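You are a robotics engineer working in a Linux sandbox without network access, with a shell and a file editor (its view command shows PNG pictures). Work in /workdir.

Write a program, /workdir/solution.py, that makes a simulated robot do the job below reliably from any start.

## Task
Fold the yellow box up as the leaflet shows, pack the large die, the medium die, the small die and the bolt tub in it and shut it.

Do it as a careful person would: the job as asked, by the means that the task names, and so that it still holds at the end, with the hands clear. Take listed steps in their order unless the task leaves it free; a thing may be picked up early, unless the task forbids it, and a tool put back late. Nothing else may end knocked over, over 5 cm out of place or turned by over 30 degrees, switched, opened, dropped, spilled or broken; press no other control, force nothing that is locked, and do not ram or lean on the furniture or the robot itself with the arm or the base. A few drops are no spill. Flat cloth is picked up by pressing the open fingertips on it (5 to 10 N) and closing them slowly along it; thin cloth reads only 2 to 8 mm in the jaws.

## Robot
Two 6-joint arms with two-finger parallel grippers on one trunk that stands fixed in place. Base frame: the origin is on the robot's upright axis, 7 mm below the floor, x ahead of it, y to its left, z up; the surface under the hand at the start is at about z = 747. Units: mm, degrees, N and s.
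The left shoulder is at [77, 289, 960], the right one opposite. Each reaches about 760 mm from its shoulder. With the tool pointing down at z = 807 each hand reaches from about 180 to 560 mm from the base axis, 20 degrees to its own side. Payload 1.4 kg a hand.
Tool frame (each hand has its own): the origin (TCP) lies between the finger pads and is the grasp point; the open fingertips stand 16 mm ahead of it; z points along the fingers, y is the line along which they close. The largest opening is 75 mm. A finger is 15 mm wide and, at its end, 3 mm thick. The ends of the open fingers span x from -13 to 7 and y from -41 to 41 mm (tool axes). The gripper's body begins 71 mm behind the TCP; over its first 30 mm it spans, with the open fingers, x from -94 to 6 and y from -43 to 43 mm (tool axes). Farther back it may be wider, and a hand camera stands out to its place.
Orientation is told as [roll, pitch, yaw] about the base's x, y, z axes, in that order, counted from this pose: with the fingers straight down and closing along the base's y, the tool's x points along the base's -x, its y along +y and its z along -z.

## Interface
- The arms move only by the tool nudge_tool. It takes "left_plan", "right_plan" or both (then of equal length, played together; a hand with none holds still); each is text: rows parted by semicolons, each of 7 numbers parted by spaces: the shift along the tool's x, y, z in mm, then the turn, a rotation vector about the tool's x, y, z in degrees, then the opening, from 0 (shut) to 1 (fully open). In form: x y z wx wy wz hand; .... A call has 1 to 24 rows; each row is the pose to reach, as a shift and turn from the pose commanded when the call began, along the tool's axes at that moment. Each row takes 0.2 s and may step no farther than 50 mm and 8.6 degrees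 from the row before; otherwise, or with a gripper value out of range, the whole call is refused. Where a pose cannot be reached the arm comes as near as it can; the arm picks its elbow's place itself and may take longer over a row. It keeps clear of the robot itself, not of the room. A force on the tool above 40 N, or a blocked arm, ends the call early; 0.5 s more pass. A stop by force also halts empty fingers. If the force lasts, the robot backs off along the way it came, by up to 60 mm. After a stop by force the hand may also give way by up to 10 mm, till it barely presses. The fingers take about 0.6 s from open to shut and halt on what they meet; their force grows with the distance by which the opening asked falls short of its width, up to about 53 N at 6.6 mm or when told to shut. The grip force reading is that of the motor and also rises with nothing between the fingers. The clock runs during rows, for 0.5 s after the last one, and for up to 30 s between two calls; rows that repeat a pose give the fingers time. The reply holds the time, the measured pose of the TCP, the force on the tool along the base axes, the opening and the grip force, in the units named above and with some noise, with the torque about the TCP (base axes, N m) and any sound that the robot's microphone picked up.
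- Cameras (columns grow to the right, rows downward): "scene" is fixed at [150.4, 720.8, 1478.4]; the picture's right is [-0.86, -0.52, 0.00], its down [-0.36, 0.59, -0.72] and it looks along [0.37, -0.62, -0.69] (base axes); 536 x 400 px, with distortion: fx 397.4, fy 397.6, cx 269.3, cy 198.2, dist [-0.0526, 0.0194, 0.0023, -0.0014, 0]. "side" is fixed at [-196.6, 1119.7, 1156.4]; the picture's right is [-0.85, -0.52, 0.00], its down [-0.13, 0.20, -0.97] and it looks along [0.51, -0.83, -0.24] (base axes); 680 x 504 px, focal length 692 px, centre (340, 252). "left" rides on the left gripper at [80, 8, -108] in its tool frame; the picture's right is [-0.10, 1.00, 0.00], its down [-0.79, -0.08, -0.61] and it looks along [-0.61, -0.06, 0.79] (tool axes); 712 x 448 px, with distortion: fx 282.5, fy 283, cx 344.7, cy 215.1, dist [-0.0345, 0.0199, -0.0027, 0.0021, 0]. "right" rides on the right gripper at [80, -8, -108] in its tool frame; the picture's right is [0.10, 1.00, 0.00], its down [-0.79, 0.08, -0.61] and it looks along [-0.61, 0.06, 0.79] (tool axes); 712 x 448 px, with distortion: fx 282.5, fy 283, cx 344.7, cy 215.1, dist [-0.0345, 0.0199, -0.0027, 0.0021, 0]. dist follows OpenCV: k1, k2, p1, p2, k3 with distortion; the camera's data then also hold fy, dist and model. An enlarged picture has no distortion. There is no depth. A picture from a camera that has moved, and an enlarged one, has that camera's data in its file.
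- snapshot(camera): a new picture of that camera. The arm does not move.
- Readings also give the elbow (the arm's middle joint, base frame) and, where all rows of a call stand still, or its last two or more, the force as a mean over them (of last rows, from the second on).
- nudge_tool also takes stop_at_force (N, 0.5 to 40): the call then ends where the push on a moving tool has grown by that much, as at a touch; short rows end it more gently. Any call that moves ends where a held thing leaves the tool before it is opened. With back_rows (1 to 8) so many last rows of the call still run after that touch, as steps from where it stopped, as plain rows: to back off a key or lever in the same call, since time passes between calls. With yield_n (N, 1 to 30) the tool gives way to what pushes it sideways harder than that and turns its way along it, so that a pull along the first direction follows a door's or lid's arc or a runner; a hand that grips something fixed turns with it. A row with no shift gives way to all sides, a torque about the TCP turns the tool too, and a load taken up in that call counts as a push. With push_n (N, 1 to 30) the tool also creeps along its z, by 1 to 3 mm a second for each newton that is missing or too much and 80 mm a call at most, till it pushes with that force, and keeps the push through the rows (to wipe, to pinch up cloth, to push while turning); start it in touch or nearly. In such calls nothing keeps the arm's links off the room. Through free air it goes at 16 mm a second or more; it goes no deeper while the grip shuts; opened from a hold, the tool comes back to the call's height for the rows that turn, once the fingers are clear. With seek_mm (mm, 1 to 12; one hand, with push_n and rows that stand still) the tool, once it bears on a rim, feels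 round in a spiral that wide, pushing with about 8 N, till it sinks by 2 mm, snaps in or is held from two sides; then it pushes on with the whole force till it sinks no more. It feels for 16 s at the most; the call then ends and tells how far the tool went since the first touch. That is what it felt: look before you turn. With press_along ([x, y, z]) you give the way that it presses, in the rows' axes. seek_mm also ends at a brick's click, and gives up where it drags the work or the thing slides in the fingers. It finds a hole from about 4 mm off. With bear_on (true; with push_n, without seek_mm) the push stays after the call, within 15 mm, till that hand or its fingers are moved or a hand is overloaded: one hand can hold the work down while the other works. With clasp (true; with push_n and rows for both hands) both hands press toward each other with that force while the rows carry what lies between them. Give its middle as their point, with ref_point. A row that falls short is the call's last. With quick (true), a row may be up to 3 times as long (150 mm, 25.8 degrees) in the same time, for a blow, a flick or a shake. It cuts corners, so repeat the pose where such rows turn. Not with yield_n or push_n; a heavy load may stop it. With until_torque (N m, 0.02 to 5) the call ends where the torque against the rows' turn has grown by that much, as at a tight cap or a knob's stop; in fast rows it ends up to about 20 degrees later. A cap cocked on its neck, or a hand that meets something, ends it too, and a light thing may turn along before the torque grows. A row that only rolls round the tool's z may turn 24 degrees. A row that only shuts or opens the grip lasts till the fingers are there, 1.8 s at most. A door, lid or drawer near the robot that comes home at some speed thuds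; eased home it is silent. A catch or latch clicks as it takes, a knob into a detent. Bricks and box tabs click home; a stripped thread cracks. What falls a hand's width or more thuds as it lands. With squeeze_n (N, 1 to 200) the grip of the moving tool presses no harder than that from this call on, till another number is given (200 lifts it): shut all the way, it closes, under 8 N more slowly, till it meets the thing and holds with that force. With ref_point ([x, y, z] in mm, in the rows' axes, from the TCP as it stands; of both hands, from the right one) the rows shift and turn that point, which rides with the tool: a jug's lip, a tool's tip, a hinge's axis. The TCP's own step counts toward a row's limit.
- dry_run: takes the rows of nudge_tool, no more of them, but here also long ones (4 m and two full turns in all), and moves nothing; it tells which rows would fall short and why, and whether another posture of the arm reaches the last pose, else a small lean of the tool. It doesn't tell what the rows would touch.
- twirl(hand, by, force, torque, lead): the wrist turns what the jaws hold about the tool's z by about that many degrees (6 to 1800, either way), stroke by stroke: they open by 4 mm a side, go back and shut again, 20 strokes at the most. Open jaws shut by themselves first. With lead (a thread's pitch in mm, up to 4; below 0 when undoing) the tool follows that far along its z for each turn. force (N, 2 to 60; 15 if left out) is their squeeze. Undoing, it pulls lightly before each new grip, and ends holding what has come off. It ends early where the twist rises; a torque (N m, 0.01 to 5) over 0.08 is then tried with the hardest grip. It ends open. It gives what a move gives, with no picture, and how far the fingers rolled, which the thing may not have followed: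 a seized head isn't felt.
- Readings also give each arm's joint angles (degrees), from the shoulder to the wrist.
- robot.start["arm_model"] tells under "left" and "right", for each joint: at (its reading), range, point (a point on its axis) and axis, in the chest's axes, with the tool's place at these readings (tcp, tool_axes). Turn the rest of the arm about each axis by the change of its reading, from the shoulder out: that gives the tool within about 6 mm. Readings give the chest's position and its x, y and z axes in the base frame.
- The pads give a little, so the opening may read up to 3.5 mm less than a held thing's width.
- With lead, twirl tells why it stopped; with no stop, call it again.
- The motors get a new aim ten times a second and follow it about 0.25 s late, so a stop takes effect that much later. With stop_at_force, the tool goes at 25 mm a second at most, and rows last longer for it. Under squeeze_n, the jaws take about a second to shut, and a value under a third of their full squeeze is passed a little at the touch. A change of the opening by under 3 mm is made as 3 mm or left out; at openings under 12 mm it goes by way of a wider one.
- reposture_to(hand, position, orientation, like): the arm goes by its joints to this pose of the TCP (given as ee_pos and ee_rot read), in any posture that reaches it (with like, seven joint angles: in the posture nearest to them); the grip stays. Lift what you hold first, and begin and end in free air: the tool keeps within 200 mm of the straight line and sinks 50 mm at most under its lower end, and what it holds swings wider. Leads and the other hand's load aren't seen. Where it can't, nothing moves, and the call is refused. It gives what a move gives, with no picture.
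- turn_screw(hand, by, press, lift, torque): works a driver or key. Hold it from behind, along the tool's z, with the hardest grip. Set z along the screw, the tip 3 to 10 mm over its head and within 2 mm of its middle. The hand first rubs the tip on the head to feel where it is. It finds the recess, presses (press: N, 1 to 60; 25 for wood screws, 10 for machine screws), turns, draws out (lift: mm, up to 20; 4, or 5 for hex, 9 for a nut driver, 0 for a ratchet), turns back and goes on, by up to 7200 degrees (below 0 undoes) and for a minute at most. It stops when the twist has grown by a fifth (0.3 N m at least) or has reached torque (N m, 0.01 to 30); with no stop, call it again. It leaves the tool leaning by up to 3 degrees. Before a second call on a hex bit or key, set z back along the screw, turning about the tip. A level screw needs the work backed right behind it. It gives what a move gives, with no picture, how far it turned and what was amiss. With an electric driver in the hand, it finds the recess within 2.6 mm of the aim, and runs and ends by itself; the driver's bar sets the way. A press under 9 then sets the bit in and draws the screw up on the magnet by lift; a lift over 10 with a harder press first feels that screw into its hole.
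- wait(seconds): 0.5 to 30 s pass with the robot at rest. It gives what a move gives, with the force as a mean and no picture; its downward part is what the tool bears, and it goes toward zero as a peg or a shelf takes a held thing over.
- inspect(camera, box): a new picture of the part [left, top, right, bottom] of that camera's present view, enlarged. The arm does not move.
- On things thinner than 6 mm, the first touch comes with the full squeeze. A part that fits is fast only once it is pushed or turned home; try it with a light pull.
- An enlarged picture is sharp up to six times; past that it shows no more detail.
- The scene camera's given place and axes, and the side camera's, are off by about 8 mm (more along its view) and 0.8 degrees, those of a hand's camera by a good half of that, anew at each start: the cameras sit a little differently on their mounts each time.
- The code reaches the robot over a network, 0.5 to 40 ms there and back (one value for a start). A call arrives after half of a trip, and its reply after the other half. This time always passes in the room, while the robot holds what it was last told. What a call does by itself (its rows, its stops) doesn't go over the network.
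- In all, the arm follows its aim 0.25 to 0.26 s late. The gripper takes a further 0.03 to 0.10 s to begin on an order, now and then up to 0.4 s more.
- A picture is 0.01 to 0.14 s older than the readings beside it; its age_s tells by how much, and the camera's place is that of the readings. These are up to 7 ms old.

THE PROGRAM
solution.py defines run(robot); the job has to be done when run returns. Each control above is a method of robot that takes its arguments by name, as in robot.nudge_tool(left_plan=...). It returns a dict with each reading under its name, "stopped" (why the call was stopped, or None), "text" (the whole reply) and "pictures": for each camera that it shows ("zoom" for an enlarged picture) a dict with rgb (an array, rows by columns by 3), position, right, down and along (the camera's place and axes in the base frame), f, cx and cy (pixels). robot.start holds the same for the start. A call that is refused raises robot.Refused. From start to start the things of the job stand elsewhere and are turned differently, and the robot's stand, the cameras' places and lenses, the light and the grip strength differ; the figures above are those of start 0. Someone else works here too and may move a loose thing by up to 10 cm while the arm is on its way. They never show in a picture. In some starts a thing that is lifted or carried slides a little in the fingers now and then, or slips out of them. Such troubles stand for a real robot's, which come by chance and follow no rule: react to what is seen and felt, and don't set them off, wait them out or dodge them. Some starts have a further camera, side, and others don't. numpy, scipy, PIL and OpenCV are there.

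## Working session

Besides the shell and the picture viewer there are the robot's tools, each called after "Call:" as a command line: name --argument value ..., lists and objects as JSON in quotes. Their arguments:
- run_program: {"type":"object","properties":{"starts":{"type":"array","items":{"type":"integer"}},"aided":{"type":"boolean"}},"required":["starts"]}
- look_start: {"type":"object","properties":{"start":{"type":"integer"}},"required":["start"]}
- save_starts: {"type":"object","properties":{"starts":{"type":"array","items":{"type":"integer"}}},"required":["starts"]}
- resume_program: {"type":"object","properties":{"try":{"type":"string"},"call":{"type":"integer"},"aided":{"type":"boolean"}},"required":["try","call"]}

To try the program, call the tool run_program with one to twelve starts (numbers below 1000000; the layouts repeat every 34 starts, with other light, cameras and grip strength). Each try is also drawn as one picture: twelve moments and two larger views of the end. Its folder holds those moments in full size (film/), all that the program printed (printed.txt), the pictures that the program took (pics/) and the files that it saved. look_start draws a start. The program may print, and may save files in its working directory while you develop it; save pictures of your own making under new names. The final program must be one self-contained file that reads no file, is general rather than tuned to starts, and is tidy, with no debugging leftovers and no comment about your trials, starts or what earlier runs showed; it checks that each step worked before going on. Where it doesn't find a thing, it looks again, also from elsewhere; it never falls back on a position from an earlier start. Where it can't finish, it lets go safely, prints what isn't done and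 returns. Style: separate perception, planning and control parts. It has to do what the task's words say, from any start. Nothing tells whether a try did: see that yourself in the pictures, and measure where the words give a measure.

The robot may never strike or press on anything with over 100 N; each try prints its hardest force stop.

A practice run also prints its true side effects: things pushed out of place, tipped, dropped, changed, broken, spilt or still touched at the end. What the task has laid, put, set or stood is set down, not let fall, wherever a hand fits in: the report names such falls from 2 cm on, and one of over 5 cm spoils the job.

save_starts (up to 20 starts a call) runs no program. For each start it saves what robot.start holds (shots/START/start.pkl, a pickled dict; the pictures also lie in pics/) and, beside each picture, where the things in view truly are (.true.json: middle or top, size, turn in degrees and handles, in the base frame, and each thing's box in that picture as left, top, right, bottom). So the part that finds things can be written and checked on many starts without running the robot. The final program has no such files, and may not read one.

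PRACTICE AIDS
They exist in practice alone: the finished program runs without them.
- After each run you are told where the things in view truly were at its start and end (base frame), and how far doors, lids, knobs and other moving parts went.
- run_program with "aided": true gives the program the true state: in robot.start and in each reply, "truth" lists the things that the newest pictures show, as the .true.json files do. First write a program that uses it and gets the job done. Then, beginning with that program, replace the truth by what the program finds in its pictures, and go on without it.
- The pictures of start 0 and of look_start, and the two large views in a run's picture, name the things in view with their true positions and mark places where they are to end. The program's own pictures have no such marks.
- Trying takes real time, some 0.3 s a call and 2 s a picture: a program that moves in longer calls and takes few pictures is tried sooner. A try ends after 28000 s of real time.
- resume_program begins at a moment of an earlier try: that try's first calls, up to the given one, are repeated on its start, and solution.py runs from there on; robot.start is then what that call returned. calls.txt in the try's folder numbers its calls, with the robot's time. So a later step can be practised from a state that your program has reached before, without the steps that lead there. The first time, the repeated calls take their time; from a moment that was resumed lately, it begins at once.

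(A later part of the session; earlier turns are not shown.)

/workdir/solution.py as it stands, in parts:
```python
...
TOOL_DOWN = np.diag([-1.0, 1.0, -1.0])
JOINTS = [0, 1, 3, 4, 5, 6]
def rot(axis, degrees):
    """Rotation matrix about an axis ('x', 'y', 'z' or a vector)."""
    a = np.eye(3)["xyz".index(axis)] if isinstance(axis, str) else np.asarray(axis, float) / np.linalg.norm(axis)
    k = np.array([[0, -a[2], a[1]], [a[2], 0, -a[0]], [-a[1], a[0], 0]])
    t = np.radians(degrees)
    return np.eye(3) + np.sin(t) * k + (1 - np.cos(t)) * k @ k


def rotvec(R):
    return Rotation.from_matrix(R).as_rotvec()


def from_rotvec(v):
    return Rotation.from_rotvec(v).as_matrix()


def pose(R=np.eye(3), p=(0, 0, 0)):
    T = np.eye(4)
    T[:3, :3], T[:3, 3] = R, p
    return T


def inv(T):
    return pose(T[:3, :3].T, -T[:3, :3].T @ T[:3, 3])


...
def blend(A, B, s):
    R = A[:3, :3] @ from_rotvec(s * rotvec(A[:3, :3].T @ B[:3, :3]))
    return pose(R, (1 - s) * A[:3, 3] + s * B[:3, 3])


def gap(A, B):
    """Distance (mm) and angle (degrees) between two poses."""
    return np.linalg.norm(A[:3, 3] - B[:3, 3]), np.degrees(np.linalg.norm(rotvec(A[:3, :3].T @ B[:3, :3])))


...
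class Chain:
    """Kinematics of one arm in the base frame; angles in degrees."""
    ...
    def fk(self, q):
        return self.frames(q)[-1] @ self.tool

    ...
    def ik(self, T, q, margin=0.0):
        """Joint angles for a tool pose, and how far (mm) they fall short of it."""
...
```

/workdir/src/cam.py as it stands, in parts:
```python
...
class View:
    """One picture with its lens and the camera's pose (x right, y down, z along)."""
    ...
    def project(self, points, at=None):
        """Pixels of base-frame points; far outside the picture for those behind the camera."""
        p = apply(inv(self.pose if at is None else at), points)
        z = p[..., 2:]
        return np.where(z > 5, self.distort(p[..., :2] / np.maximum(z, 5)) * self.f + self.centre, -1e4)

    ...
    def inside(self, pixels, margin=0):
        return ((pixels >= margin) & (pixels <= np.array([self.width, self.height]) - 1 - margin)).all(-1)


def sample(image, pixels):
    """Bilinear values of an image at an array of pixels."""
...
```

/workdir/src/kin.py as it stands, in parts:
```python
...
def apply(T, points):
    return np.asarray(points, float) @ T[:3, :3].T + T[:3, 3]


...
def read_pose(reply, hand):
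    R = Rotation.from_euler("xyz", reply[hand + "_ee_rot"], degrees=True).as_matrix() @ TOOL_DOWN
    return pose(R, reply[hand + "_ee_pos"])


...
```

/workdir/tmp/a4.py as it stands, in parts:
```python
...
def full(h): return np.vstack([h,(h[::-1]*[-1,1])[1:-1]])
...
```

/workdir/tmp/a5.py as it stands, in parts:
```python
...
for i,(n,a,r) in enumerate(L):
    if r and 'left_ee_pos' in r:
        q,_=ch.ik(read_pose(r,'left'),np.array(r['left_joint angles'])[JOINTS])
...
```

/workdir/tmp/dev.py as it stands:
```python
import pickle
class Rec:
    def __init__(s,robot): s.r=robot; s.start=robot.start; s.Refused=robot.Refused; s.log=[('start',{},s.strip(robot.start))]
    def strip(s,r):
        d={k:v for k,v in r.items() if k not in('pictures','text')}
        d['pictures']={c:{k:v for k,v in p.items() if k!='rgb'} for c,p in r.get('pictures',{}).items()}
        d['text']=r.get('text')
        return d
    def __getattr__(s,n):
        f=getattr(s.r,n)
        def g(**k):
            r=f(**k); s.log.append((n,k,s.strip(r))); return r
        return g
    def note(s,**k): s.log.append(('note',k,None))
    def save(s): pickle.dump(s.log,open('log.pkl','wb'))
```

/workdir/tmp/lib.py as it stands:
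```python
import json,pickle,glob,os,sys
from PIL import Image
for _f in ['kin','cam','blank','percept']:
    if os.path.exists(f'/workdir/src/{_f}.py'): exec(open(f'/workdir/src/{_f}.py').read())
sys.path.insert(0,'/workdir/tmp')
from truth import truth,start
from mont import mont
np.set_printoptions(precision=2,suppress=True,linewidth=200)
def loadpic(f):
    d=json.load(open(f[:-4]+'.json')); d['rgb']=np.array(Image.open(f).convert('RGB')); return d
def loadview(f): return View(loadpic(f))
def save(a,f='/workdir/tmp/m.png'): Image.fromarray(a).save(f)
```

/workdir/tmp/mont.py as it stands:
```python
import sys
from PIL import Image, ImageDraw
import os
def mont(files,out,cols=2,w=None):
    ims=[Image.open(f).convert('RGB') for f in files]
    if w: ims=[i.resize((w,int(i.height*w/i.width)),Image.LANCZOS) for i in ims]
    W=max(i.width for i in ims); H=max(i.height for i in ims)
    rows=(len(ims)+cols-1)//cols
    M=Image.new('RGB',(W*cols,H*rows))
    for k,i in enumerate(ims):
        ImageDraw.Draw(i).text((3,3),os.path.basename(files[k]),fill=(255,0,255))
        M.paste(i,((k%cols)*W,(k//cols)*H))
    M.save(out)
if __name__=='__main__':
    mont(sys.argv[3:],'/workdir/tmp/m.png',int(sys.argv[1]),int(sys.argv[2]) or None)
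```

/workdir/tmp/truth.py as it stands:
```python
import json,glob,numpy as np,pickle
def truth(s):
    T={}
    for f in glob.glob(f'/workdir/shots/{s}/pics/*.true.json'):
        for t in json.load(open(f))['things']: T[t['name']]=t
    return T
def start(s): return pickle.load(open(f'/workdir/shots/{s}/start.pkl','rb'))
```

```bash
cd /workdir
cat > src/blank.py <<'E'
CARD = 3.0


def mirrored(half):
    return half + [(-x, y) for x, y in reversed(half)]


def blank_panels():
    """name -> (parent, point on the crease, axis that folds it up, outline), all in the flat blank."""
    panels = {
        "floor": (None, (0, 0), (1, 0), mirrored([(86.5, -71.5), (86.5, 71.5)])),
        "front": ("floor", (0, -71.5), (-1, 0), mirrored([(88, -119.6), (88, -71.5)])),
        "top": ("front", (0, -119.6), (-1, 0), mirrored([(84, -126.4), (84, -119.6)])),
        "inner": ("top", (0, -126.4), (-1, 0), mirrored([(29.5, -172.7), (32, -175.6), (62.5, -175.6), (65, -172.7),
                                                          (81.1, -172.7), (84, -126.4)])),
        "back": ("floor", (0, 71.5), (1, 0), mirrored([(86.5, 71.5), (86.5, 119.6)])),
        "lid": ("back", (0, 119.6), (1, 0), mirrored([(82.8, 119.6), (82.8, 252.7)])),
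        "flap": ("lid", (0, 252.7), (1, 0), mirrored([(77.7, 252.7), (65.6, 292.7)])),
    }
    one_side = {
        "side": ("floor", (86.5, 0), (0, -1), [(86.5, -68.1), (134.7, -68.1), (134.7, 68.1), (86.5, 68.1)]),
        "front_ear": ("side", (0, -68.1), (-1, 0), [(89.5, -128.3), (122.8, -128.3), (132.8, -108.2), (132.8, -68.1),
                                                    (89.5, -68.1)]),
        "back_ear": ("side", (0, 68.1), (1, 0), [(89.5, 68.1), (132.8, 68.1), (132.8, 103.9), (122.7, 123.9),
                                                 (89.5, 123.9)]),
        "wing": ("lid", (82, 0), (0, -1), [(82, 125.5), (90.1, 127.7), (99.2, 133.8), (110.2, 147.3), (122.1, 169.7),
                                           (122.1, 230.8), (82, 246.4)]),
    }
    for label, s in (("near_", -1), ("far_", 1)):
        for name, (parent, (x, y), (ax, ay), outline) in one_side.items():
            panels[label + name] = (label + parent if parent == "side" else parent, (s * x, y), (ax, s * ay),
                                    [(s * a, b) for a, b in outline][::s])
    return panels


PANELS = blank_panels()
SLOTS = [[(a, -67.3), (a, -62.8), (b, -62.8), (b, -67.3)] for a, b in ((29, 66), (-66, -29))]


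def panel_poses(folds):
    """For each panel, what carries its points from the flat blank to where they are at these fold angles."""
    poses = {}
    for name, (parent, point, axis, _) in PANELS.items():
        R, p = rot([*axis, 0], folds.get(name, 0.0)), np.array([*point, CARD / 2])
        poses[name] = (poses[parent] if parent else np.eye(4)) @ pose(R, p - R @ p)
    return poses


def cut_edges(step=3.0):
    """Points along the cut edges of the flat blank: their panel, place and outward normal."""
    outlines = {name: np.array(panel[3], np.float32) for name, panel in PANELS.items()}
    names, points, normals = [], [], []
    for name, outline in list(outlines.items()) + [("floor", np.array(s, np.float32)) for s in SLOTS]:
        for a, b in zip(outline, np.roll(outline, -1, 0)):
            length = np.linalg.norm(b - a)
            d = (b - a) / length
            n = np.array([d[1], -d[0]])
            for t in np.arange(2, length - 1.9, step) if length > 7 else []:
                p = a + d * t
                beyond = tuple(float(v) for v in p + 0.7 * n)
                if all(cv2.pointPolygonTest(o, beyond, False) < 0 for o in outlines.values()):
                    names.append(name), points.append([*p, CARD]), normals.append([*n, 0])
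    return np.array(names), np.array(points), np.array(normals)


EDGE_PANEL, EDGE_POINT, EDGE_NORMAL = cut_edges()
E
cat > src/percept.py <<'E'
def yellow_mask(rgb):
    hsv = cv2.cvtColor(cv2.GaussianBlur(rgb, (3, 3), 0), cv2.COLOR_RGB2HSV)
    return (hsv[..., 0] >= 13) & (hsv[..., 0] <= 34) & (hsv[..., 1] > 135) & (hsv[..., 2] > 125)


def yellowness(rgb):
    a = rgb.astype(np.float32)
    return np.minimum(a[..., 0], 1.25 * a[..., 1]) - a[..., 2]


def level_pose(x, y, z, yaw):
    return pose(rot("z", yaw), (x, y, z))


def yaw_of(T):
    return np.degrees(np.arctan2(T[1, 0], T[0, 0]))


def nudged(x):
    """Pose of a small turn (degrees) and shift (mm)."""
    return pose(from_rotvec(np.radians(x[:3])), x[3:6])


def search_blank(view, z, yaws=np.arange(-180, 180, 3.0), cell=4.0):
    """Coarse pose of the flat blank on the level z, and the share of it that shows yellow."""
    xs, ys = np.arange(-100, 1100, cell), np.arange(-550, 850, cell)
    grid = np.stack([*np.meshgrid(xs, ys), np.full((len(ys), len(xs)), z)], -1)
    pixels = view.project(grid)
    seen = sample(yellow_mask(view.rgb).astype(np.float32), pixels) * view.inside(pixels)
    seen = seen.astype(np.float32)
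    radius = int(330 / cell)
    best = (-1e9, None)
    for yaw in yaws:
        shape = np.zeros((2 * radius + 1,) * 2, np.uint8)
        for panel in PANELS.values():
            corners = np.array(panel[3]) @ rot("z", yaw)[:2, :2].T / cell + radius
            cv2.fillPoly(shape, [np.round(corners * 16).astype(np.int32)], 1, shift=4)
        halo = cv2.dilate(shape, np.ones((9, 9), np.uint8))
        kernel = (2.0 * shape - halo).astype(np.float32) / shape.sum()
        score = cv2.filter2D(seen, -1, kernel, borderType=cv2.BORDER_CONSTANT)
        row, col = np.unravel_index(score.argmax(), score.shape)
        if score[row, col] > best[0]:
            best = (score[row, col], level_pose(xs[col], ys[row], z, yaw))
    return best[1], best[0]


def match_outline(view, image, camera, points, normals, reach):
    """For points on a rim, the nearest pixels where yellow ends, the rim's normal in the picture, and which were found."""
    u = view.project(points, camera)
    along = view.project(points + 0.5 * np.cross([0, 0, 1], normals), camera) - u
    across = np.c_[along[:, 1], -along[:, 0]] / (np.linalg.norm(along, axis=1)[:, None] + 1e-9)
    across *= np.sign((across * (view.project(points + 0.5 * normals, camera) - u)).sum(1))[:, None]
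    steps = np.arange(-reach - 2, reach + 2.01, 0.5)
    profile = sample(image, u[:, None] + across[:, None] * steps[None, :, None])
    drop = profile[:, :-4] - profile[:, 4:]
    k, rows = drop[:, 1:-1].argmax(1) + 1, np.arange(len(u))
    a, b, c = drop[rows, k - 1], drop[rows, k], drop[rows, k + 1]
    offset = steps[2:-2][k] + 0.5 * np.clip(0.5 * (a - c) / np.minimum(a - 2 * b + c, -1e-6), -1, 1)
    found = u + across * offset[:, None]
    strong = b > 0.18 * np.percentile(image, 97)
    return found, across, view.inside(found, 4) & strong & (k > 1) & (k < drop.shape[1] - 2)


def solve_robust(residual, x, scale, prior, rounds=4):
    """Gauss-Newton with Cauchy weights; prior is the weight that draws each unknown to zero."""
    x = np.array(x, float)
    for _ in range(rounds):
        r = residual(x)
        J = np.array([(residual(x + 0.02 * e) - r) / 0.02 for e in np.eye(len(x))]).T
        w = 1 / (1 + (r / scale) ** 2)
        H = (J.T * w) @ J + np.diag(prior ** 2)
        x -= np.linalg.solve(H, (J.T * w) @ r + prior ** 2 * x)
    return x, H


def fit_camera_to_blank(view, camera, reaches=(30, 20, 12, 6, 3, 2), hidden=None, use=None):
    """Refines the camera's pose in the box frame on the flat blank's outline. Gives pose, inlier count, information."""
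    image = yellowness(view.rgb)
    use = np.ones(len(EDGE_POINT), bool) if use is None else use
    points, normals = EDGE_POINT[use], EDGE_NORMAL[use]
    for reach in reaches:
        found, across, ok = match_outline(view, image, camera, points, normals, reach)
        if hidden is not None:
            ok &= sample(hidden, found) < 0.5
        if ok.sum() < 20:
            return camera, 0, np.zeros((6, 6))

        def residual(x):
            return ((view.project(points[ok], camera @ nudged(x)) - found[ok]) * across[ok]).sum(1)
        x, H = solve_robust(residual, np.zeros(6), reach / 6, np.array([2, 2, 2, 0.4, 0.4, 0.4]) * reach / 30)
        inliers = int((np.abs(residual(x)) < 0.6).sum())
        camera = camera @ nudged(x)
    return camera, inliers, H
E
cat > tmp/a6.py <<'E'
from lib import *
import time
for s in range(34):
    S=start(s); T=truth(s)['yellow box']; t0=time.time()
    v=View(S['pictures']['scene']); B,sc=search_blank(v,741)
    cam,n,H=fit_camera_to_blank(v,inv(B)@v.pose,(8,5,3,2)); B2=v.pose@inv(cam)
    out=f"{s} sc {sc:.2f} {B[:3,3]-T['centre']} {yaw_of(B)-T['yaw']:.0f} | n {n} {B2[:3,3]-T['centre']} {yaw_of(B2)-T['yaw']:.1f}"
    v=View(S['pictures']['left']); B,sc=search_blank(v,B2[2,3],yaw_of(B2)+np.arange(-12,13,3))
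    cam,n,H=fit_camera_to_blank(v,inv(B)@v.pose); B2=v.pose@inv(cam)
    print(out,f"| {sc:.2f} n {n} {B2[:3,3]-T['centre']} {yaw_of(B2)-T['yaw']:.1f} t {time.time()-t0:.1f}")
E
cd tmp; sed -i 's/precision=2/precision=1/' lib.py; python3 a6.py
```

```text
0 sc 0.96 [ 9. -7. -7.] 1 | n 472 [ 6.7 -3.3 -4.2] -0.3 | 0.75 n 424 [ 10.  -19.2  11.3] -3.1 t 0.7
1 sc 0.83 [-17.   0.   2.] 1 | n 409 [-18.1  -2.7   0.2] 0.7 | 0.86 n 440 [ -7.1 -13.8  -0.8] -1.3 t 0.7
2 sc 0.96 [2. 7. 4.] -1 | n 484 [ -0.6  -0.4 -13.3] -0.1 | 0.68 n 434 [  6.5 -16.5   8.6] 0.4 t 0.7
3 sc 0.91 [-2.  5.  8.] -1 | n 485 [ 3.   1.  13.9] -0.3 | 0.62 n 305 [-8.8  7.2  7.1] -4.4 t 0.7
4 sc 0.97 [ 7. -7. -4.] 0 | n 449 [3.2 1.9 3.1] 0.2 | 0.87 n 449 [-8.  11.3  1.2] 1.8 t 0.6
5 sc 0.88 [ 5. -8.  5.] 1 | n 429 [ 5.9 -8.2  1.8] 0.3 | 0.86 n 480 [-10.5  -9.3  -3.4] -3.0 t 0.6
6 sc 0.83 [ 16. -31.   5.] 1 | n 426 [ -6.4 -12.3 -33.5] 0.6 | 0.80 n 60 [ 37.9 -32.8 -28.5] -9.5 t 0.6
7 sc 0.95 [ 17. -13.  -9.] -1 | n 460 [6.6 2.2 3. ] -0.2 | 0.81 n 429 [-11.4  -7.2  -6.7] 2.6 t 0.6
8 sc 0.90 [ 2. -3.  9.] 1 | n 464 [ 1.5  6.6 19.4] 0.9 | 0.82 n 429 [ 6.9 -1.2 13.4] 2.8 t 0.6
9 sc 0.92 [  9. -11.   9.] -0 | n 476 [  8.8 -21.1   1.8] 1.1 | 0.80 n 431 [-1.7 -6.3 13.7] -1.3 t 0.6
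10 sc 0.97 [-5. 15.  8.] 1 | n 493 [-2.4  6.6 -4.8] -0.2 | 0.86 n 474 [-1.5 -1.3  2.6] 1.5 t 0.6
11 sc 0.55 [ 46. -22.  -3.] -2 | n 276 [ 35.6  -1.1 -20.6] -1.3 | 0.77 n 370 [ 4.2 -6.6 -0.6] -4.0 t 0.6
12 sc 0.98 [1. 0. 0.] -0 | n 496 [ 1.  -0.2 -3.3] 0.1 | 0.85 n 376 [-26.4  13.    5.6] -1.0 t 0.6
13 sc 0.95 [-9. 23.  8.] -1 | n 463 [-5.8 16.2 -3.9] -1.0 | 0.85 n 369 [-5.4  4.3  0.1] -0.7 t 0.7
14 sc 0.96 [ -1. -21.   0.] -1 | n 467 [ -4.1 -16.4  -1.7] -0.2 | 0.83 n 436 [-19.2  11.5 -12.3] 3.8 t 0.7
15 sc 0.80 [-11.  -8.  -3.] 2 | n 379 [-9.1 -4.  -9.9] 0.7 | 0.87 n 435 [-15.8  -6.2 -10. ] -0.9 t 0.7
16 sc 0.95 [-4. -2. -2.] -1 | n 471 [-2.2 -2.3 -9.5] 0.0 | 0.82 n 442 [ 8.1 -9.7 14.1] 0.8 t 0.7
17 sc 0.95 [ 3.  2. -2.] 2 | n 510 [0.1 6.6 0.8] 0.6 | 0.06 n 19 [ 179.  -122.4  -34.4] 15.1 t 0.7
18 sc 0.53 [ 5. 13.  5.] 1 | n 327 [ 8.6 15.   6.6] -0.6 | 0.70 n 310 [ 0.1 -6.6  1.2] -1.0 t 0.7
19 sc 0.73 [ 6. -4.  0.] -1 | n 459 [5.1 3.2 1.6] 0.1 | 0.50 n 333 [  1.9 -12.2   4.9] 0.0 t 0.6
20 sc 0.91 [ -9. -20.   6.] 1 | n 494 [-9.9 -5.6 12.8] -0.1 | 0.83 n 417 [ 21.9 -18.8   4.2] -4.4 t 0.6
21 sc 0.96 [  9. -15.  -6.] -1 | n 472 [-2.3  2.6  4.7] -0.4 | 0.84 n 443 [  3.  -15.6   0.6] -1.6 t 0.6
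22 sc 0.95 [  6. -27.   2.] -1 | n 467 [  1.1 -16.2  10.9] -0.4 | 0.90 n 466 [-4.4  5.4  9.4] 3.2 t 0.6
23 sc 0.95 [-7.  2.  0.] 1 | n 465 [-8.8 -2.9  0.3] 0.3 | 0.87 n 468 [  5.2 -14.1   0.4] 0.8 t 0.6
24 sc 0.91 [ 23. -19.  -8.] -2 | n 427 [ 8.5  3.6 14. ] 0.4 | 0.62 n 39 [11.3  6.2  2.8] -10.4 t 0.6
25 sc 0.97 [16. -8. -9.] -1 | n 479 [14.5 -3.6 -8.3] 0.4 | 0.80 n 412 [ -6.3  -0.9 -14.1] 0.1 t 0.6
26 sc 0.97 [ 11. -13. -10.] 1 | n 526 [ 4.  -6.5  0.6] 0.2 | 0.89 n 502 [ 0.4  5.  -1.7] 1.6 t 0.6
27 sc 0.97 [-7. 13.  2.] -1 | n 491 [-6.9 16.7  2.2] -0.5 | 0.89 n 462 [-3.7 -2.6 -3.8] -0.4 t 0.6
28 sc 0.96 [-10.  31.   0.] -2 | n 466 [ -9.1  24.2 -11.1] -0.8 | 0.87 n 417 [ -7.3   6.8 -11.8] 5.3 t 0.6
29 sc 0.97 [-2.  9.  9.] 1 | n 466 [ 2.   2.5 -5.6] 0.3 | 0.87 n 438 [ 1.1 -9.5 -6.2] 1.0 t 0.6
30 sc 0.94 [ 0. 20.  5.] -1 | n 473 [ -0.5  13.7 -10.9] -1.1 | 0.77 n 410 [-4.1 17.9  2.8] 0.6 t 0.7
31 sc 0.90 [1. 9. 4.] 3 | n 344 [ 2.1 -0.9 -9.8] 0.8 | 0.61 n 281 [-17.7   9.1  -2.9] 2.0 t 0.6
32 sc 0.96 [ -7. -19.   9.] 1 | n 468 [ -9.9 -12.6   0.3] 0.2 | 0.65 n 322 [-10.7   7.8  -1. ] -3.6 t 0.6
33 sc 0.96 [-9. -5. -9.] -2 | n 477 [-10.8   1.9  -5.9] -0.9 | 0.85 n 474 [-4.5  1.  -4.6] -1.2 t 0.7
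```

```bash
cd /workdir; cat > tmp/e2.py <<'E'
def run(robot):
    R=Rec(robot)
    try:
        cam=View(robot.start['pictures']['side'])
        p=np.array([400,200,900.])
        d=p+[0,0,60]-cam.pose[:3,3]; az=np.degrees(np.arctan2(d[1],d[0])); el=np.degrees(np.arctan2(d[2],np.hypot(d[0],d[1])))
        for yaw,op in ((az+90,1),(az+90,0),(az,0),(az,1)):
            Rm=rot([d[1],-d[0],0],el)@rot('z',yaw)
            e=Rotation.from_matrix(Rm).as_euler('xyz',degrees=True)
            R.reposture_to(hand='left',position=list(p),orientation=list(e))
            r=R.nudge_tool(left_plan='0 0 0 0 0 0 %g'%op)
            u=cam.project(apply(read_pose(r,'left'),[-10 if yaw!=az else 0,0,-45]))
            R.inspect(camera='side',box=[int(u[0]-70),int(u[1]-52),int(u[0]+70),int(u[1]+52)])
            R.inspect(camera='side',box=[int(u[0]-140),int(u[1]-150),int(u[0]+140),int(u[1]+60)])
        R.reposture_to(hand='left',position=[450,180,830],orientation=[0,10,0])
        for op in (1,0.5,0):
            R.nudge_tool(left_plan='0 0 0 0 0 0 %g'%op)
            R.inspect(camera='left',box=[230,140,460,285]); R.snapshot(camera='left')
    finally: R.save()
E
cat src/kin.py src/cam.py tmp/dev.py tmp/e2.py > solution.py
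```

```text
(no output)
```

Call:
run_program --starts '[0]'

```text
start 0: the program ran to its end; ended at 12 s after 26 calls; force stops 0; side effects: none; picture: runs/005_start0/film.png
truly, at the start (base frame, mm): yellow box middle [499.0, 177.0, 748.0], turned 2.0 degrees; large die middle [520.0, -139.0, 763.0], turned 152.0 degrees; yellow box inside top [498.0, 179.0, 750.0], turned 2.0 degrees; medium die middle [669.0, -88.0, 762.0], turned -169.0 degrees; small die middle [420.0, -53.0, 761.0], turned -62.0 degrees; bolt tub middle [431.0, -197.0, 762.0], turned 60.0 degrees; yellow box left front ear middle [391.0, 77.0, 748.0], turned to -0.0 degrees (shut 90.0, open 0.0); yellow box left side middle [388.0, 174.0, 748.0], turned to 0.0 degrees (shut 90.0, open 0.0); yellow box left back ear middle [386.0, 270.0, 748.0], turned to 0.0 degrees (shut 90.0, open 0.0); yellow box front wall middle [501.0, 82.0, 748.0], turned to -0.0 degrees (shut 90.0, open 0.0); yellow box wall top middle [502.0, 54.0, 748.0], turned to -0.0 degrees (shut 90.0, open 0.0); yellow box inner wall middle [503.0, 27.0, 748.0], turned to 0.0 degrees (shut 90.0, open 0.0); yellow box back wall middle [496.0, 273.0, 748.0], turned to -0.0 degrees (shut 90.0, open 0.0); yellow box left lid wing middle [393.0, 364.0, 748.0], turned to 0.0 degrees (shut 90.0, open 0.0); yellow box right front ear middle [612.0, 83.0, 748.0], turned to -0.0 degrees (shut 90.0, open 0.0); yellow box right side middle [609.0, 180.0, 748.0], turned to 0.0 degrees (shut 90.0, open 0.0)
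truly, at the end (base frame, mm): yellow box middle [499.0, 177.0, 748.0], turned 2.0 degrees; large die middle [520.0, -139.0, 763.0], turned 152.0 degrees; yellow box inside top [498.0, 179.0, 750.0], turned 2.0 degrees; medium die middle [669.0, -88.0, 762.0], turned -169.0 degrees; small die middle [420.0, -53.0, 761.0], turned -62.0 degrees; bolt tub middle [431.0, -197.0, 762.0], turned 60.0 degrees; yellow box left side middle [388.0, 174.0, 748.0], turned to 0.0 degrees (shut 90.0, open 0.0); yellow box back wall middle [496.0, 273.0, 748.0], turned to -0.0 degrees (shut 90.0, open 0.0); yellow box left back ear middle [386.0, 270.0, 748.0], turned to 0.0 degrees (shut 90.0, open 0.0); yellow box front wall middle [501.0, 82.0, 748.0], turned to -0.0 degrees (shut 90.0, open 0.0); yellow box left front ear middle [391.0, 77.0, 748.0], turned to -0.0 degrees (shut 90.0, open 0.0); yellow box wall top middle [502.0, 54.0, 748.0], turned to -0.0 degrees (shut 90.0, open 0.0); yellow box right side middle [609.0, 180.0, 748.0], turned to 0.0 degrees (shut 90.0, open 0.0); yellow box inner wall middle [503.0, 27.0, 748.0], turned to 0.0 degrees (shut 90.0, open 0.0); yellow box right back ear middle [606.0, 276.0, 748.0], turned to 0.0 degrees (shut 90.0, open 0.0); yellow box lid middle [494.0, 364.0, 748.0], turned to -0.0 degrees (shut 90.0, open 0.0)
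truly, parts that move: yellow box left front ear turns from 90 (shut) to 0 (open) degrees: -0 at the start, -0 to -0 on the way, -0 at the end; yellow box left side turns from 90 (shut) to 0 (open) degrees: 0 at the start, 0 to 0 on the way, 0 at the end; yellow box left back ear turns from 90 (shut) to 0 (open) degrees: 0 at the start, 0 to 0 on the way, 0 at the end; yellow box front wall turns from 90 (shut) to 0 (open) degrees: -0 at the start, -0 to -0 on the way, -0 at the end; yellow box wall top turns from 90 (shut) to 0 (open) degrees: -0 at the start, -0 to -0 on the way, -0 at the end; yellow box inner wall turns from 90 (shut) to 0 (open) degrees: 0 at the start, 0 to 0 on the way, 0 at the end; yellow box back wall turns from 90 (shut) to 0 (open) degrees: -0 at the start, -0 to -0 on the way, -0 at the end; yellow box left lid wing turns from 90 (shut) to 0 (open) degrees: 0 at the start, 0 to 0 on the way, 0 at the end
```

```bash
cd /workdir; cat > tmp/a7.py <<'E'
from lib import *
d='/workdir/runs/005_start0/'
L=pickle.load(open(d+'log.pkl','rb'))
fs=sorted(glob.glob(d+'pics/*zoom.png')); k=0; ims=[]
for n,a,r in L:
    if r and 'left_ee_pos' in r: T=read_pose(r,'left')
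    if n=='inspect':
        if k<8:
            v=loadview(fs[k]); 
            s=4 if k%2==0 else 2
            A,Z=np.meshgrid(np.arange(-130,70,1/s) if k%2==0 else np.arange(-200,200,1/s),np.arange(-110,40,1/s) if k%2==0 else np.arange(-260,40,1/s))
            if k>=4 and k%2==0: A+=30
            P=np.stack([A,0*A,Z],-1) if k<4 else np.stack([0*A,A,Z],-1)
            im=sample(v.rgb,v.project(apply(T,P))); im=(255*(im/255.)**0.6).astype(np.uint8)
            for g in range(-300,300,20):
                x=int((g-A[0,0])*s); y=int((g-Z[0,0])*s)
                for h in range(-300,300,20): cv2.circle(im,(x,int((h-Z[0,0])*s)),1,(255,0,0),-1)
                cv2.putText(im,str(g),(x-8,20),0,0.3,(0,0,255)); cv2.putText(im,str(g),(0,y),0,0.3,(0,0,255))
            save(im,f'/workdir/tmp/g{k}.png')
        k+=1
mont([f'g{k}.png' for k in (2,3,4,7)],'m.png',2)
E
cd tmp; python3 a7.py
```

```text
(no output)
```

View /workdir/tmp/m.png

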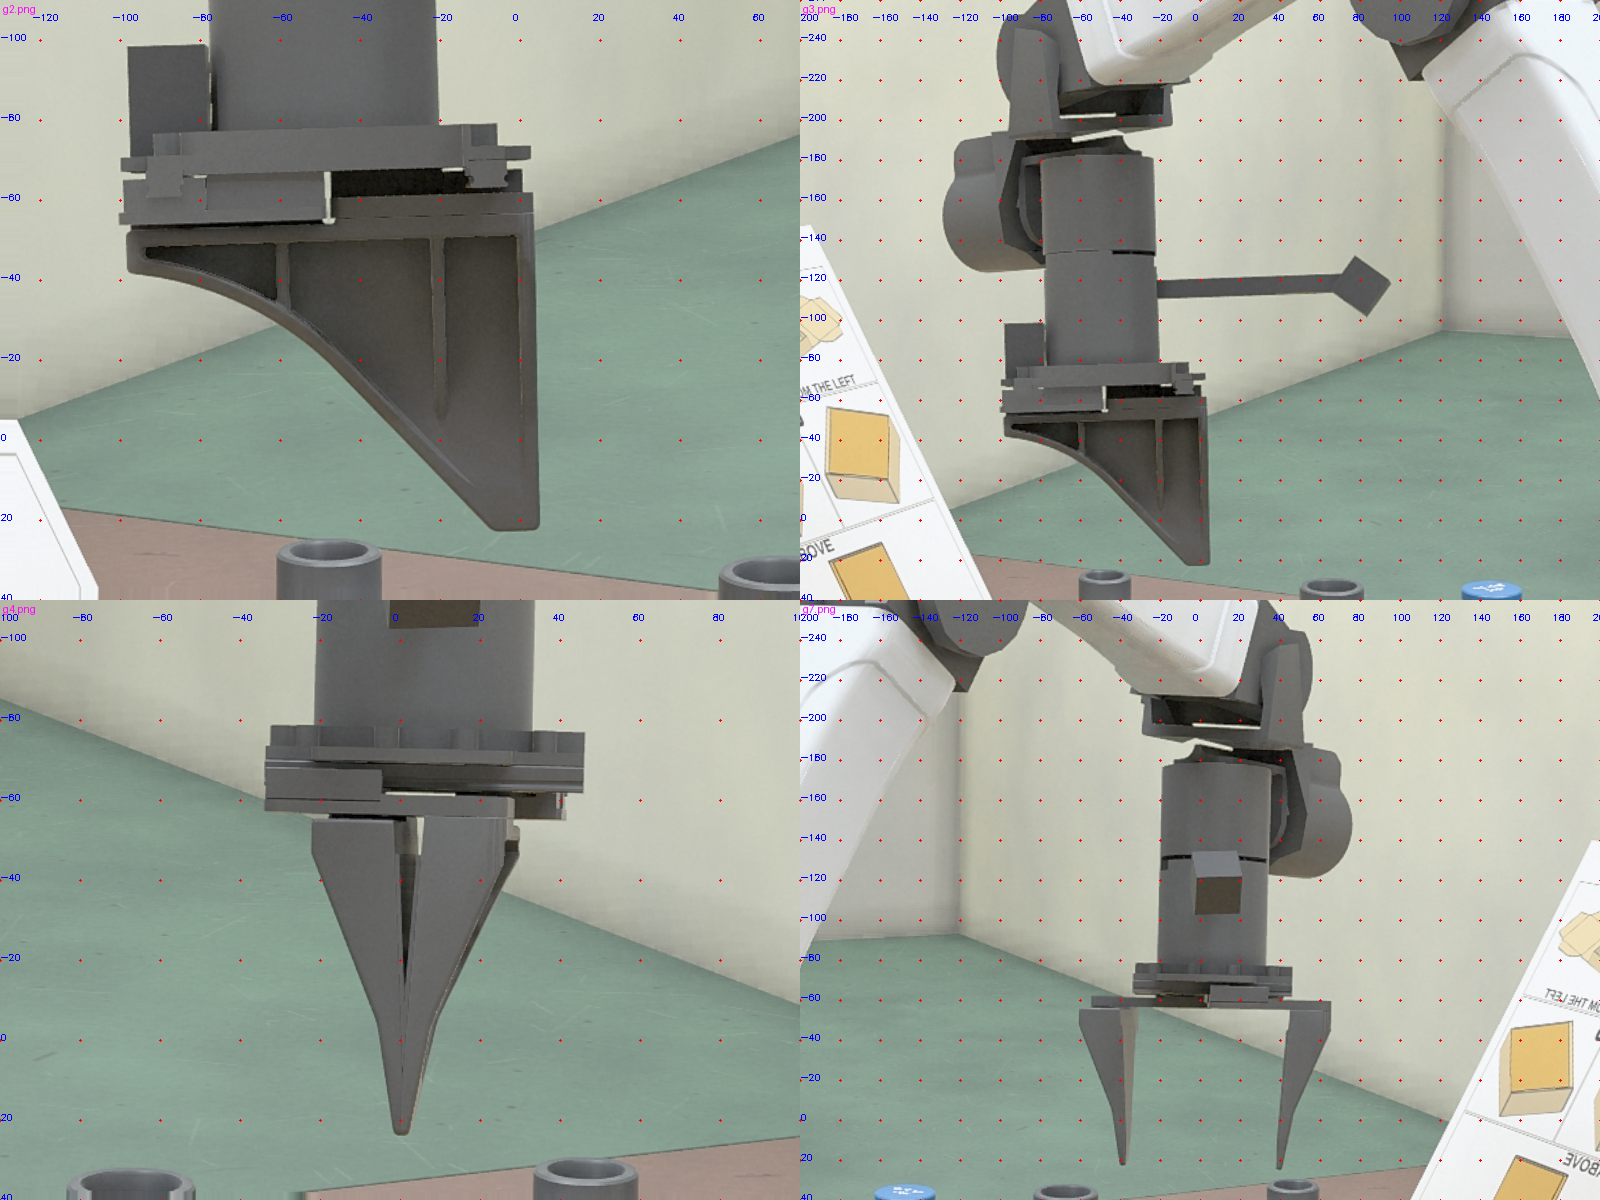

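```bash
cd /workdir; cat > tmp/a8.py <<'E'
from lib import *
d='/workdir/runs/005_start0/'
L=pickle.load(open(d+'log.pkl','rb'))
fs=sorted(glob.glob(d+'pics/*zoom.png')); k=0
for n,a,r in L:
    if r and 'left_ee_pos' in r: T=read_pose(r,'left'); op=r['left_opening']
    if n=='inspect':
        if k>=8:
            v=loadview(fs[k]); im=v.rgb.copy(); print(op,(inv(T)@v.pose)[:3,3])
            for s in (1,-1):
                for P in ([(6,0,-10),(6,0,16),(6,2,16),(6,6.5,-9),(6,24,-52)],[(6,0,16),(-6,0,16),(-55,0,-35)]):
                    u=v.project(apply(T,[(x,s*(y+op/2),z) for x,y,z in P])); cv2.polylines(im,[np.int32(u*16)],False,(255,0,0),1,cv2.LINE_AA,4)
            save(im,f'/workdir/tmp/g{k}.png')
        k+=1
mont([f'g{k}.png' for k in (8,10)],'m.png',2)
E
cd tmp; python3 a8.py
```

```text
74.8 [  80.     8.7 -107.6]
37.8 [  80.1    8.7 -107.8]
0.0 [  80.1    8.7 -107.8]
```

View /workdir/tmp/m.png

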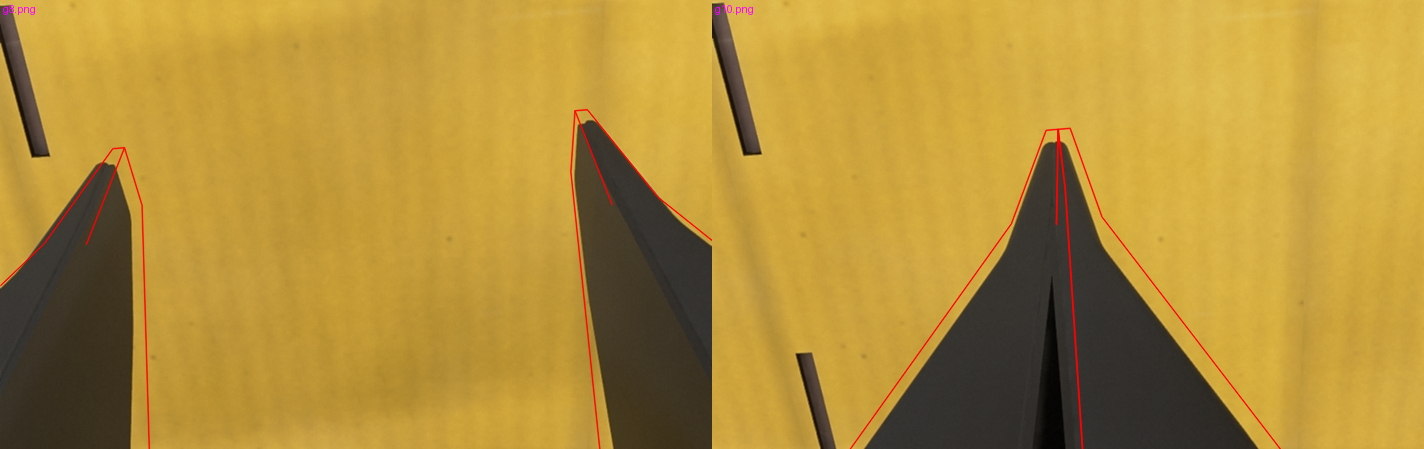

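```bash
cd /workdir; cat >> src/percept.py <<'E'


def find_fingertips(view):
    """Pixels of the two open fingertips in a hand camera's enlarged picture, or None."""
    value = cv2.GaussianBlur(view.rgb.max(2).astype(np.float32), (0, 0), 0.8)
    low, high = np.percentile(value, [4, 80])
    if high < 1.8 * low + 15:
        return None
    _, labels = cv2.connectedComponents((value < 0.55 * low + 0.45 * high).astype(np.uint8))
    tips = []
    for column in (0.1, 0.92):
        label = labels[-3, int(column * view.width)]
        if label == 0:
            return None
        rows, cols = np.nonzero(labels == label)
        top = rows <= rows.min() + 3
        tips.append((cols[top].mean(), rows.min() - 0.5))
    return np.array(tips)
E
cat > src/ctl.py <<'E'
FRICTION_LAG = np.array([0.4, 1.4, 1.0, 1.6, 1.2, 1.3])
TIP = np.array([0.0, 0.0, 16.0])


class Unreachable(Exception):
    pass


class Arm:
    """One arm: its calibration, where it is, and where it has been told to be."""

    def __init__(self, start, hand):
        self.hand = hand
        self.chain = Chain(start, hand)
        self.chain.low[2] = 21.0
        self.offset = np.zeros(6)
        self.base, self.flange = np.eye(4), np.eye(4)
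        self.mount = inv(read_pose(start, hand)) @ View(start["pictures"][hand]).pose
        self.lag, self.bias, self.lead = FRICTION_LAG.copy(), np.zeros(6), np.zeros(6)
        self.grip = 1.0
        self.read(start)
        self.q_aim, self.q_cmd = self.q.copy(), None

    def read(self, reply):
        self.q, _ = self.chain.ik(read_pose(reply, self.hand), np.array(reply[self.hand + "_joint angles"])[JOINTS], -5)
        self.opening = reply[self.hand + "_opening"]

    def pose_at(self, q):
        return self.base @ self.chain.fk(q + self.offset) @ self.flange

    @property
    def pose(self):
        return self.pose_at(self.q)

    @property
    def aim(self):
        return self.pose_at(self.q_aim)

    def solve(self, T, q=None, margin=2.5):
        """Motor angles for a true tool pose, and by how much they miss it."""
        q = self.q_aim if q is None else q
        low, high = self.chain.low + margin, self.chain.high - margin
        angles, _ = self.chain.ik(inv(self.base) @ T @ inv(self.flange), q + self.offset, -5)
        angles = np.clip(angles - self.offset, low, high)
        distance, angle = gap(self.pose_at(angles), T)
        return angles, distance + 3 * angle

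    def command(self, q):
        """The motor command that, friction allowed for, takes the arm on to q."""
        self.lead = np.clip(self.lead + (q - self.q_aim) / 0.15, -1, 1)
        self.q_aim = q
        return np.clip(q + self.bias + self.lag * self.lead, self.chain.low + 0.3, self.chain.high - 0.3)


class Rig:
    """Both arms, moved together along paths of true tool poses."""

    def __init__(self, robot):
        self.robot = robot
        self.left, self.right = self.arms = Arm(robot.start, "left"), Arm(robot.start, "right")
        self.sounds = []

    def take(self, reply):
        for arm in self.arms:
            arm.read(reply)
        self.reply = reply
        return reply

    def anchor(self, arm, q=None):
        """Commands an absolute pose, so that the command is known exactly."""
        q = arm.q if q is None else q
        T = arm.chain.fk(q)
        angles = Rotation.from_matrix(T[:3, :3] @ TOOL_DOWN).as_euler("xyz", degrees=True)
        self.take(self.robot.reposture_to(hand=arm.hand, position=[float(v) for v in T[:3, 3]],
                                          orientation=[float(v) for v in angles]))
        arm.q_cmd, arm.q_aim, arm.lead = q.copy(), arm.q.copy(), np.zeros(6)

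    def send(self, rows, **options):
        """Plays rows of (motor command, opening) for each arm."""
        count = len(next(iter(rows.values())))
        for first in range(0, count, 24):
            plans = {}
            for arm, steps in rows.items():
                origin, text = inv(arm.chain.fk(arm.q_cmd)), []
                for q, grip in steps[first:first + 24]:
                    D = origin @ arm.chain.fk(q)
                    text.append(" ".join("%.3f" % v for v in [*D[:3, 3], *np.degrees(rotvec(D[:3, :3])), grip]))
                    arm.q_cmd, arm.grip = q, grip
                plans[arm.hand + "_plan"] = ";".join(text)
            reply = self.take(self.robot.nudge_tool(**plans, **options))
            short = [k + ": " + str(v) for k, v in reply.items() if "out of reach" in k]
            if reply["stopped"] or short:
                print("stopped", reply["stopped"], short)
                for arm in rows:
                    self.anchor(arm)
                return False
        return True

    def go(self, paths, speed=100.0, grips=None, **options):
        """Moves each arm through its waypoints; the arms reach waypoints of the same number together."""
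        paths = {arm: [path] if isinstance(path, np.ndarray) else list(path) for arm, path in paths.items()}
        grips = {arm: (grips or {}).get(arm, arm.grip) for arm in paths}
        targets = {arm: [] for arm in paths}
        last = {arm: (arm.aim, arm.q_aim) for arm in paths}
        for k in range(max(map(len, paths.values()))):
            goals = {arm: path[min(k, len(path) - 1)] for arm, path in paths.items()}
            gaps = [gap(last[arm][0], goal) for arm, goal in goals.items()]
            count = int(np.ceil(max(max(d / min(0.2 * speed, 32), a / min(0.06 * speed, 4.5), 0.1) for d, a in gaps)))
            for arm, goal in goals.items():
                T, q = last[arm]
                for i in range(1, count + 1):
                    q, miss = arm.solve(blend(T, goal, i / count), q)
                    if miss > 6:
                        raise Unreachable(f"{arm.hand} hand misses {goal[:3, 3].round()} by {miss:.0f} at {q.round()}")
                    targets[arm].append(q)
                last[arm] = (goal, q)
        return self.play(targets, grips, **options)

    def play(self, targets, grips, **options):
        rows = {arm: [] for arm in targets}
        previous = {arm: arm.q_cmd for arm in targets}
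        for k in range(len(next(iter(targets.values())))):
            commands = {arm: arm.command(targets[arm][k]) for arm in targets}
            gaps = [gap(arm.chain.fk(previous[arm]), arm.chain.fk(q)) for arm, q in commands.items()]
            parts = int(max(max(d / 45, a / 8) for d, a in gaps)) + 1
            for arm, q in commands.items():
                rows[arm] += [(previous[arm] + (q - previous[arm]) * i / parts, grips[arm]) for i in range(1, parts + 1)]
            previous = commands
        return self.send(rows, **options)

    def settle(self, *arms, tolerance=0.7, rounds=4):
        """Corrects what friction has left between the arms' aims and their readings."""
        for _ in range(rounds):
            rows = {}
            for arm in arms:
                distance, angle = gap(arm.pose, arm.aim)
                if distance > tolerance or angle > 0.6 * tolerance:
                    error = arm.q_aim - arm.q
                    lead = np.where(np.abs(error) > 0.12, np.sign(error), arm.lead)
                    step = np.where(np.abs(error) > 0.06, 0.85 * error, 0) + 0.8 * arm.lag * (lead - arm.lead)
                    arm.lead = lead
                    step /= max(1, gap(arm.chain.fk(arm.q_cmd), arm.chain.fk(arm.q_cmd + step))[1] / 8)
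                    rows[arm] = [(np.clip(arm.q_cmd + step, arm.chain.low + 0.3, arm.chain.high - 0.3), arm.grip)]
            if not rows:
                return
            self.send(rows)

    def set_grip(self, grips, **options):
        self.send({arm: [(arm.q_cmd, grip)] for arm, grip in grips.items()}, **options)

    def look(self, arm):
        """The hand camera's view, with the camera where the calibration puts it."""
        reply = self.take(self.robot.snapshot(camera=arm.hand))
        view = View(reply["pictures"][arm.hand])
        view.pose = arm.pose @ arm.mount
        return view
E
cat > src/calib.py <<'E'
FINGERTIP_MARKS = np.array([[5.3, -38.7, 15.5], [5.3, 38.7, 15.5]])


def calibrate_mount(rig, arm):
    """Finds where the hand camera sits, from where it sees the open fingertips."""
    view = View(rig.robot.inspect(camera=arm.hand, box=[230, 140, 460, 285])["pictures"]["zoom"])
    tips = find_fingertips(view)
    if tips is None:
        return False
    marks = FINGERTIP_MARKS + np.outer([-1, 1], [0, (arm.opening - 75) / 2, 0])

    def residual(x):
        return (view.project(marks, pose(p=x) @ arm.mount) - tips).ravel()
    shift, _ = solve_robust(residual, np.zeros(3), 50.0, np.full(3, 0.1))
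    print(arm.hand, "mount", shift.round(1), residual(shift).round(1))
    if np.abs(residual(shift)).max() > 5 or np.linalg.norm(shift) > 14:
        return False
    arm.mount = pose(p=shift) @ arm.mount
    return True


def calibrate_arms(sightings, box):
    """Fits the arms' joint offsets and the box's pose to sightings (arm, motor angles, camera in the box frame)."""
    arms = list(dict.fromkeys(s[0] for s in sightings))
    spread = np.r_[[50, 50, 50, 10], np.tile([0.8, 1, 1, 2.5, 2.5, 2.5, 3, 3, 3, 0.4, 0.4, 0.4, 1.5, 1.5, 1.5], len(arms))]

    def unpack(x):
        B = level_pose(*(box[:3, 3] + x[:3]), yaw_of(box) + x[3])
        return B, {arm: (v[:6], pose(p=v[6:9]), nudged(v[9:])) for arm, v in zip(arms, x[4:].reshape(len(arms), -1))}

    def residual(x):
        B, models = unpack(x)
        out = []
        for arm, q, camera in sightings:
            offset, base, flange = models[arm]
            D = inv(B @ camera @ inv(arm.mount)) @ base @ arm.chain.fk(q + offset) @ flange
            out.append(np.r_[D[:3, 3] / 1.5, np.degrees(rotvec(D[:3, :3])) / 0.35])
        return np.concatenate(out)
    x, _ = solve_robust(residual, np.zeros(len(spread)), 100.0, 1 / spread, 2)
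    x, _ = solve_robust(residual, x, 2.0, 1 / spread, 3)
    B, models = unpack(x)
    for arm in arms:
        arm.offset, arm.base, arm.flange = models[arm]
    return B, residual(x).reshape(-1, 6)
E
cat > tmp/state.py <<'E'
import base64,zlib
def dump_state(rig,**k):
    pickle.dump(([dict(a.__dict__,chain=None) for a in rig.arms],k),open('state_%d.pkl'%rig.robot.ncalls(),'wb')); print('STATE at call',rig.robot.ncalls())
def load_state(R,blob):
    st0,(arms,k),n=pickle.loads(zlib.decompress(base64.b64decode(blob)))
    now=R.start; R.start=st0; R.n0=n
    for h in('left','right','scene'): st0['pictures'][h]['rgb']=np.zeros((4,4,3),np.uint8)
    rig=Rig(R)
    for a,d in zip(rig.arms,arms): d.pop('chain'); a.__dict__.update(d)
    return rig,k
def tip_pose(B,p,R,tip=TIP):
    Rw=B[:3,:3]@R@TOOL_DOWN
    return pose(Rw,apply(B,p)-Rw@np.asarray(tip,float))
def tr(R,tag='',cam='scene',zoom=None):
    r=R.snapshot(camera=cam) if zoom is None else R.inspect(camera=cam,box=zoom)
    T={t['name'].replace('yellow box ',''):t for t in r.get('truth',[])}
    b=T.get('yellow box',{})
    print(tag,'#%d'%R.ncalls(),b.get('centre'),b.get('yaw'),b.get('tilt'),{''.join(w[0] for w in n.split()):t['now'] for n,t in T.items() if 'now' in t and abs(t['now'])>0.5})
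    return T
def shot(R,B,tag,cam='side',at=(0,0,30),size=200):
    v=View(R.start['pictures'][cam]) if 'rgb' in R.start['pictures'][cam] else View(dict(R.start['pictures'][cam],rgb=np.zeros((4,4,3),np.uint8)))
    p=apply(B,at); u=v.project(p); w=size*v.f[0]/np.linalg.norm(p-v.pose[:3,3])
    return tr(R,tag,cam,[int(u[0]-w),int(u[1]-w*.75),int(u[0]+w),int(u[1]+w*.75)])
def where(rig,B,tag=''):
    print(tag,*['%s tip %s dev %s op %.0f'%(a.hand[0],apply(inv(B)@a.pose,TIP).round(1),(apply(inv(B)@a.pose,TIP)-apply(inv(B)@a.aim,TIP)).round(1),a.opening) for a in rig.arms])
E
cat > tmp/dev.py <<'E'
import pickle
np.set_printoptions(precision=1,suppress=True,linewidth=200)
class Rec:
    def __init__(s,robot): s.r=robot; s.n0=0; s.start=robot.start; s.Refused=robot.Refused; s.log=[('start',{},s.strip(robot.start))]
    def strip(s,r):
        d={k:v for k,v in r.items() if k not in('pictures','text')}
        d['pictures']={c:{k:v for k,v in p.items() if k!='rgb'} for c,p in r.get('pictures',{}).items()}
        return d
    def __getattr__(s,n):
        f=getattr(s.r,n)
        def g(**k):
            s.log.append((n,k,{})); r=f(**k); s.log[-1]=(n,k,s.strip(r))
            for key in r:
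                if key not in KNOWN and not key.startswith(('left_','right_')) and 'joints allow' not in key: print('  [%d]'%s.ncalls(),key,r[key])
            return r
        return g
    def ncalls(s): return s.n0+sum(1 for l in s.log if l[0] not in('note','start'))
    def note(s,**k): s.log.append(('note',k,None))
    def save(s): pickle.dump(s.log,open('log.pkl','wb'))
KNOWN={'stopped','text','t','chest position','chest axes','truth','pictures'}
E
cat > tmp/build.py <<'E'
"""build.py exp.py [run call]: concatenates src + dev + experiment, embedding a saved state."""
import sys,pickle,base64,zlib,glob,os
os.chdir('/workdir')
parts=open('src/ORDER').read().split()
s=''.join(open(f'src/{p}.py').read()+'\n\n' for p in parts)+open('tmp/dev.py').read()+open('tmp/state.py').read()
if len(sys.argv)>2:
    d=glob.glob(f'runs/{sys.argv[2]}_*')[0]; n=int(sys.argv[3]); seed=d.split('start')[-1].split('_')[0]
    st=[pickle.load(open(f,'rb'))[0][2] for f in sorted(glob.glob(f'runs/*_start{seed}/log.pkl')+glob.glob(f'runs/*_start{seed}_*/log.pkl'))]
    st=[x for x in st if x.get('t')==0][0]
    s+='BLOB=%r\n'%base64.b64encode(zlib.compress(pickle.dumps((st,pickle.load(open(f'{d}/state_{n}.pkl','rb')),n))))
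open('solution.py','w').write(s+open('tmp/'+sys.argv[1]).read())
compile(open('solution.py').read(),'s','exec')
E
echo "kin cam blank percept ctl calib" > src/ORDER
sed -i "s/for _f in \[.*\]:/for _f in open('\/workdir\/src\/ORDER').read().split():/" tmp/lib.py
cat > tmp/e3.py <<'E'
def run(robot):
    R=Rec(robot)
    try:
        rig=Rig(R); L,Rr=rig.arms
        v=View(robot.start['pictures']['scene']); B,sc=search_blank(v,741)
        B=B@pose(p=(0,0,-3))
        for a in rig.arms: rig.anchor(a)
        S=[]
        def sight(a):
            v=rig.look(a); cam,n,H=fit_camera_to_blank(v,inv(B)@v.pose); print(a.hand,n,gap(cam,inv(B)@v.pose))
            if n>150: S.append((a,a.q.copy(),cam))
        for a,views in ((L,[(-40,0,90,0,10,0),(-60,30,70,-40,0,15),(20,20,80,-70,0,0),(30,-20,70,-70,-15,-15),(-60,-40,70,30,0,-15),(-50,0,130,0,-20,0)]),
                        (Rr,[(-40,-40,90,0,10,0),(-60,-30,70,40,0,15),(20,-60,80,70,0,0),(30,-60,70,70,-15,-15),(-60,-60,70,-10,0,15),(-50,-40,130,0,-20,0)])):
            home=a.aim
            for k,(x,y,z,yaw,p,r) in enumerate(views):
                try: rig.go({a:tip_pose(B,(x,y,z),rot('z',yaw)@rot('y',p)@rot('x',r))},160)
                except Unreachable as e: print(e); continue
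                print('dev',a.q-a.q_aim,a.lead,gap(a.pose,a.aim))
                rig.settle(a); print('dev',a.q-a.q_aim,gap(a.pose,a.aim))
                if k==0: calibrate_mount(rig,a)
                sight(a)
                B,res=calibrate_arms(S,B)
            rig.go({a:tip_pose(B,(-30,220 if a is L else -200,150),np.eye(3))},160)
        print(res*[1.5,1.5,1.5,.35,.35,.35]); print(B[:3,3],yaw_of(B),L.offset,Rr.offset,L.base[:3,3],Rr.base[:3,3])
        tr(R)
        dump_state(rig,B=B)
    finally: R.save()
E
python3 tmp/build.py e3.py
```

```text
(no output)
```

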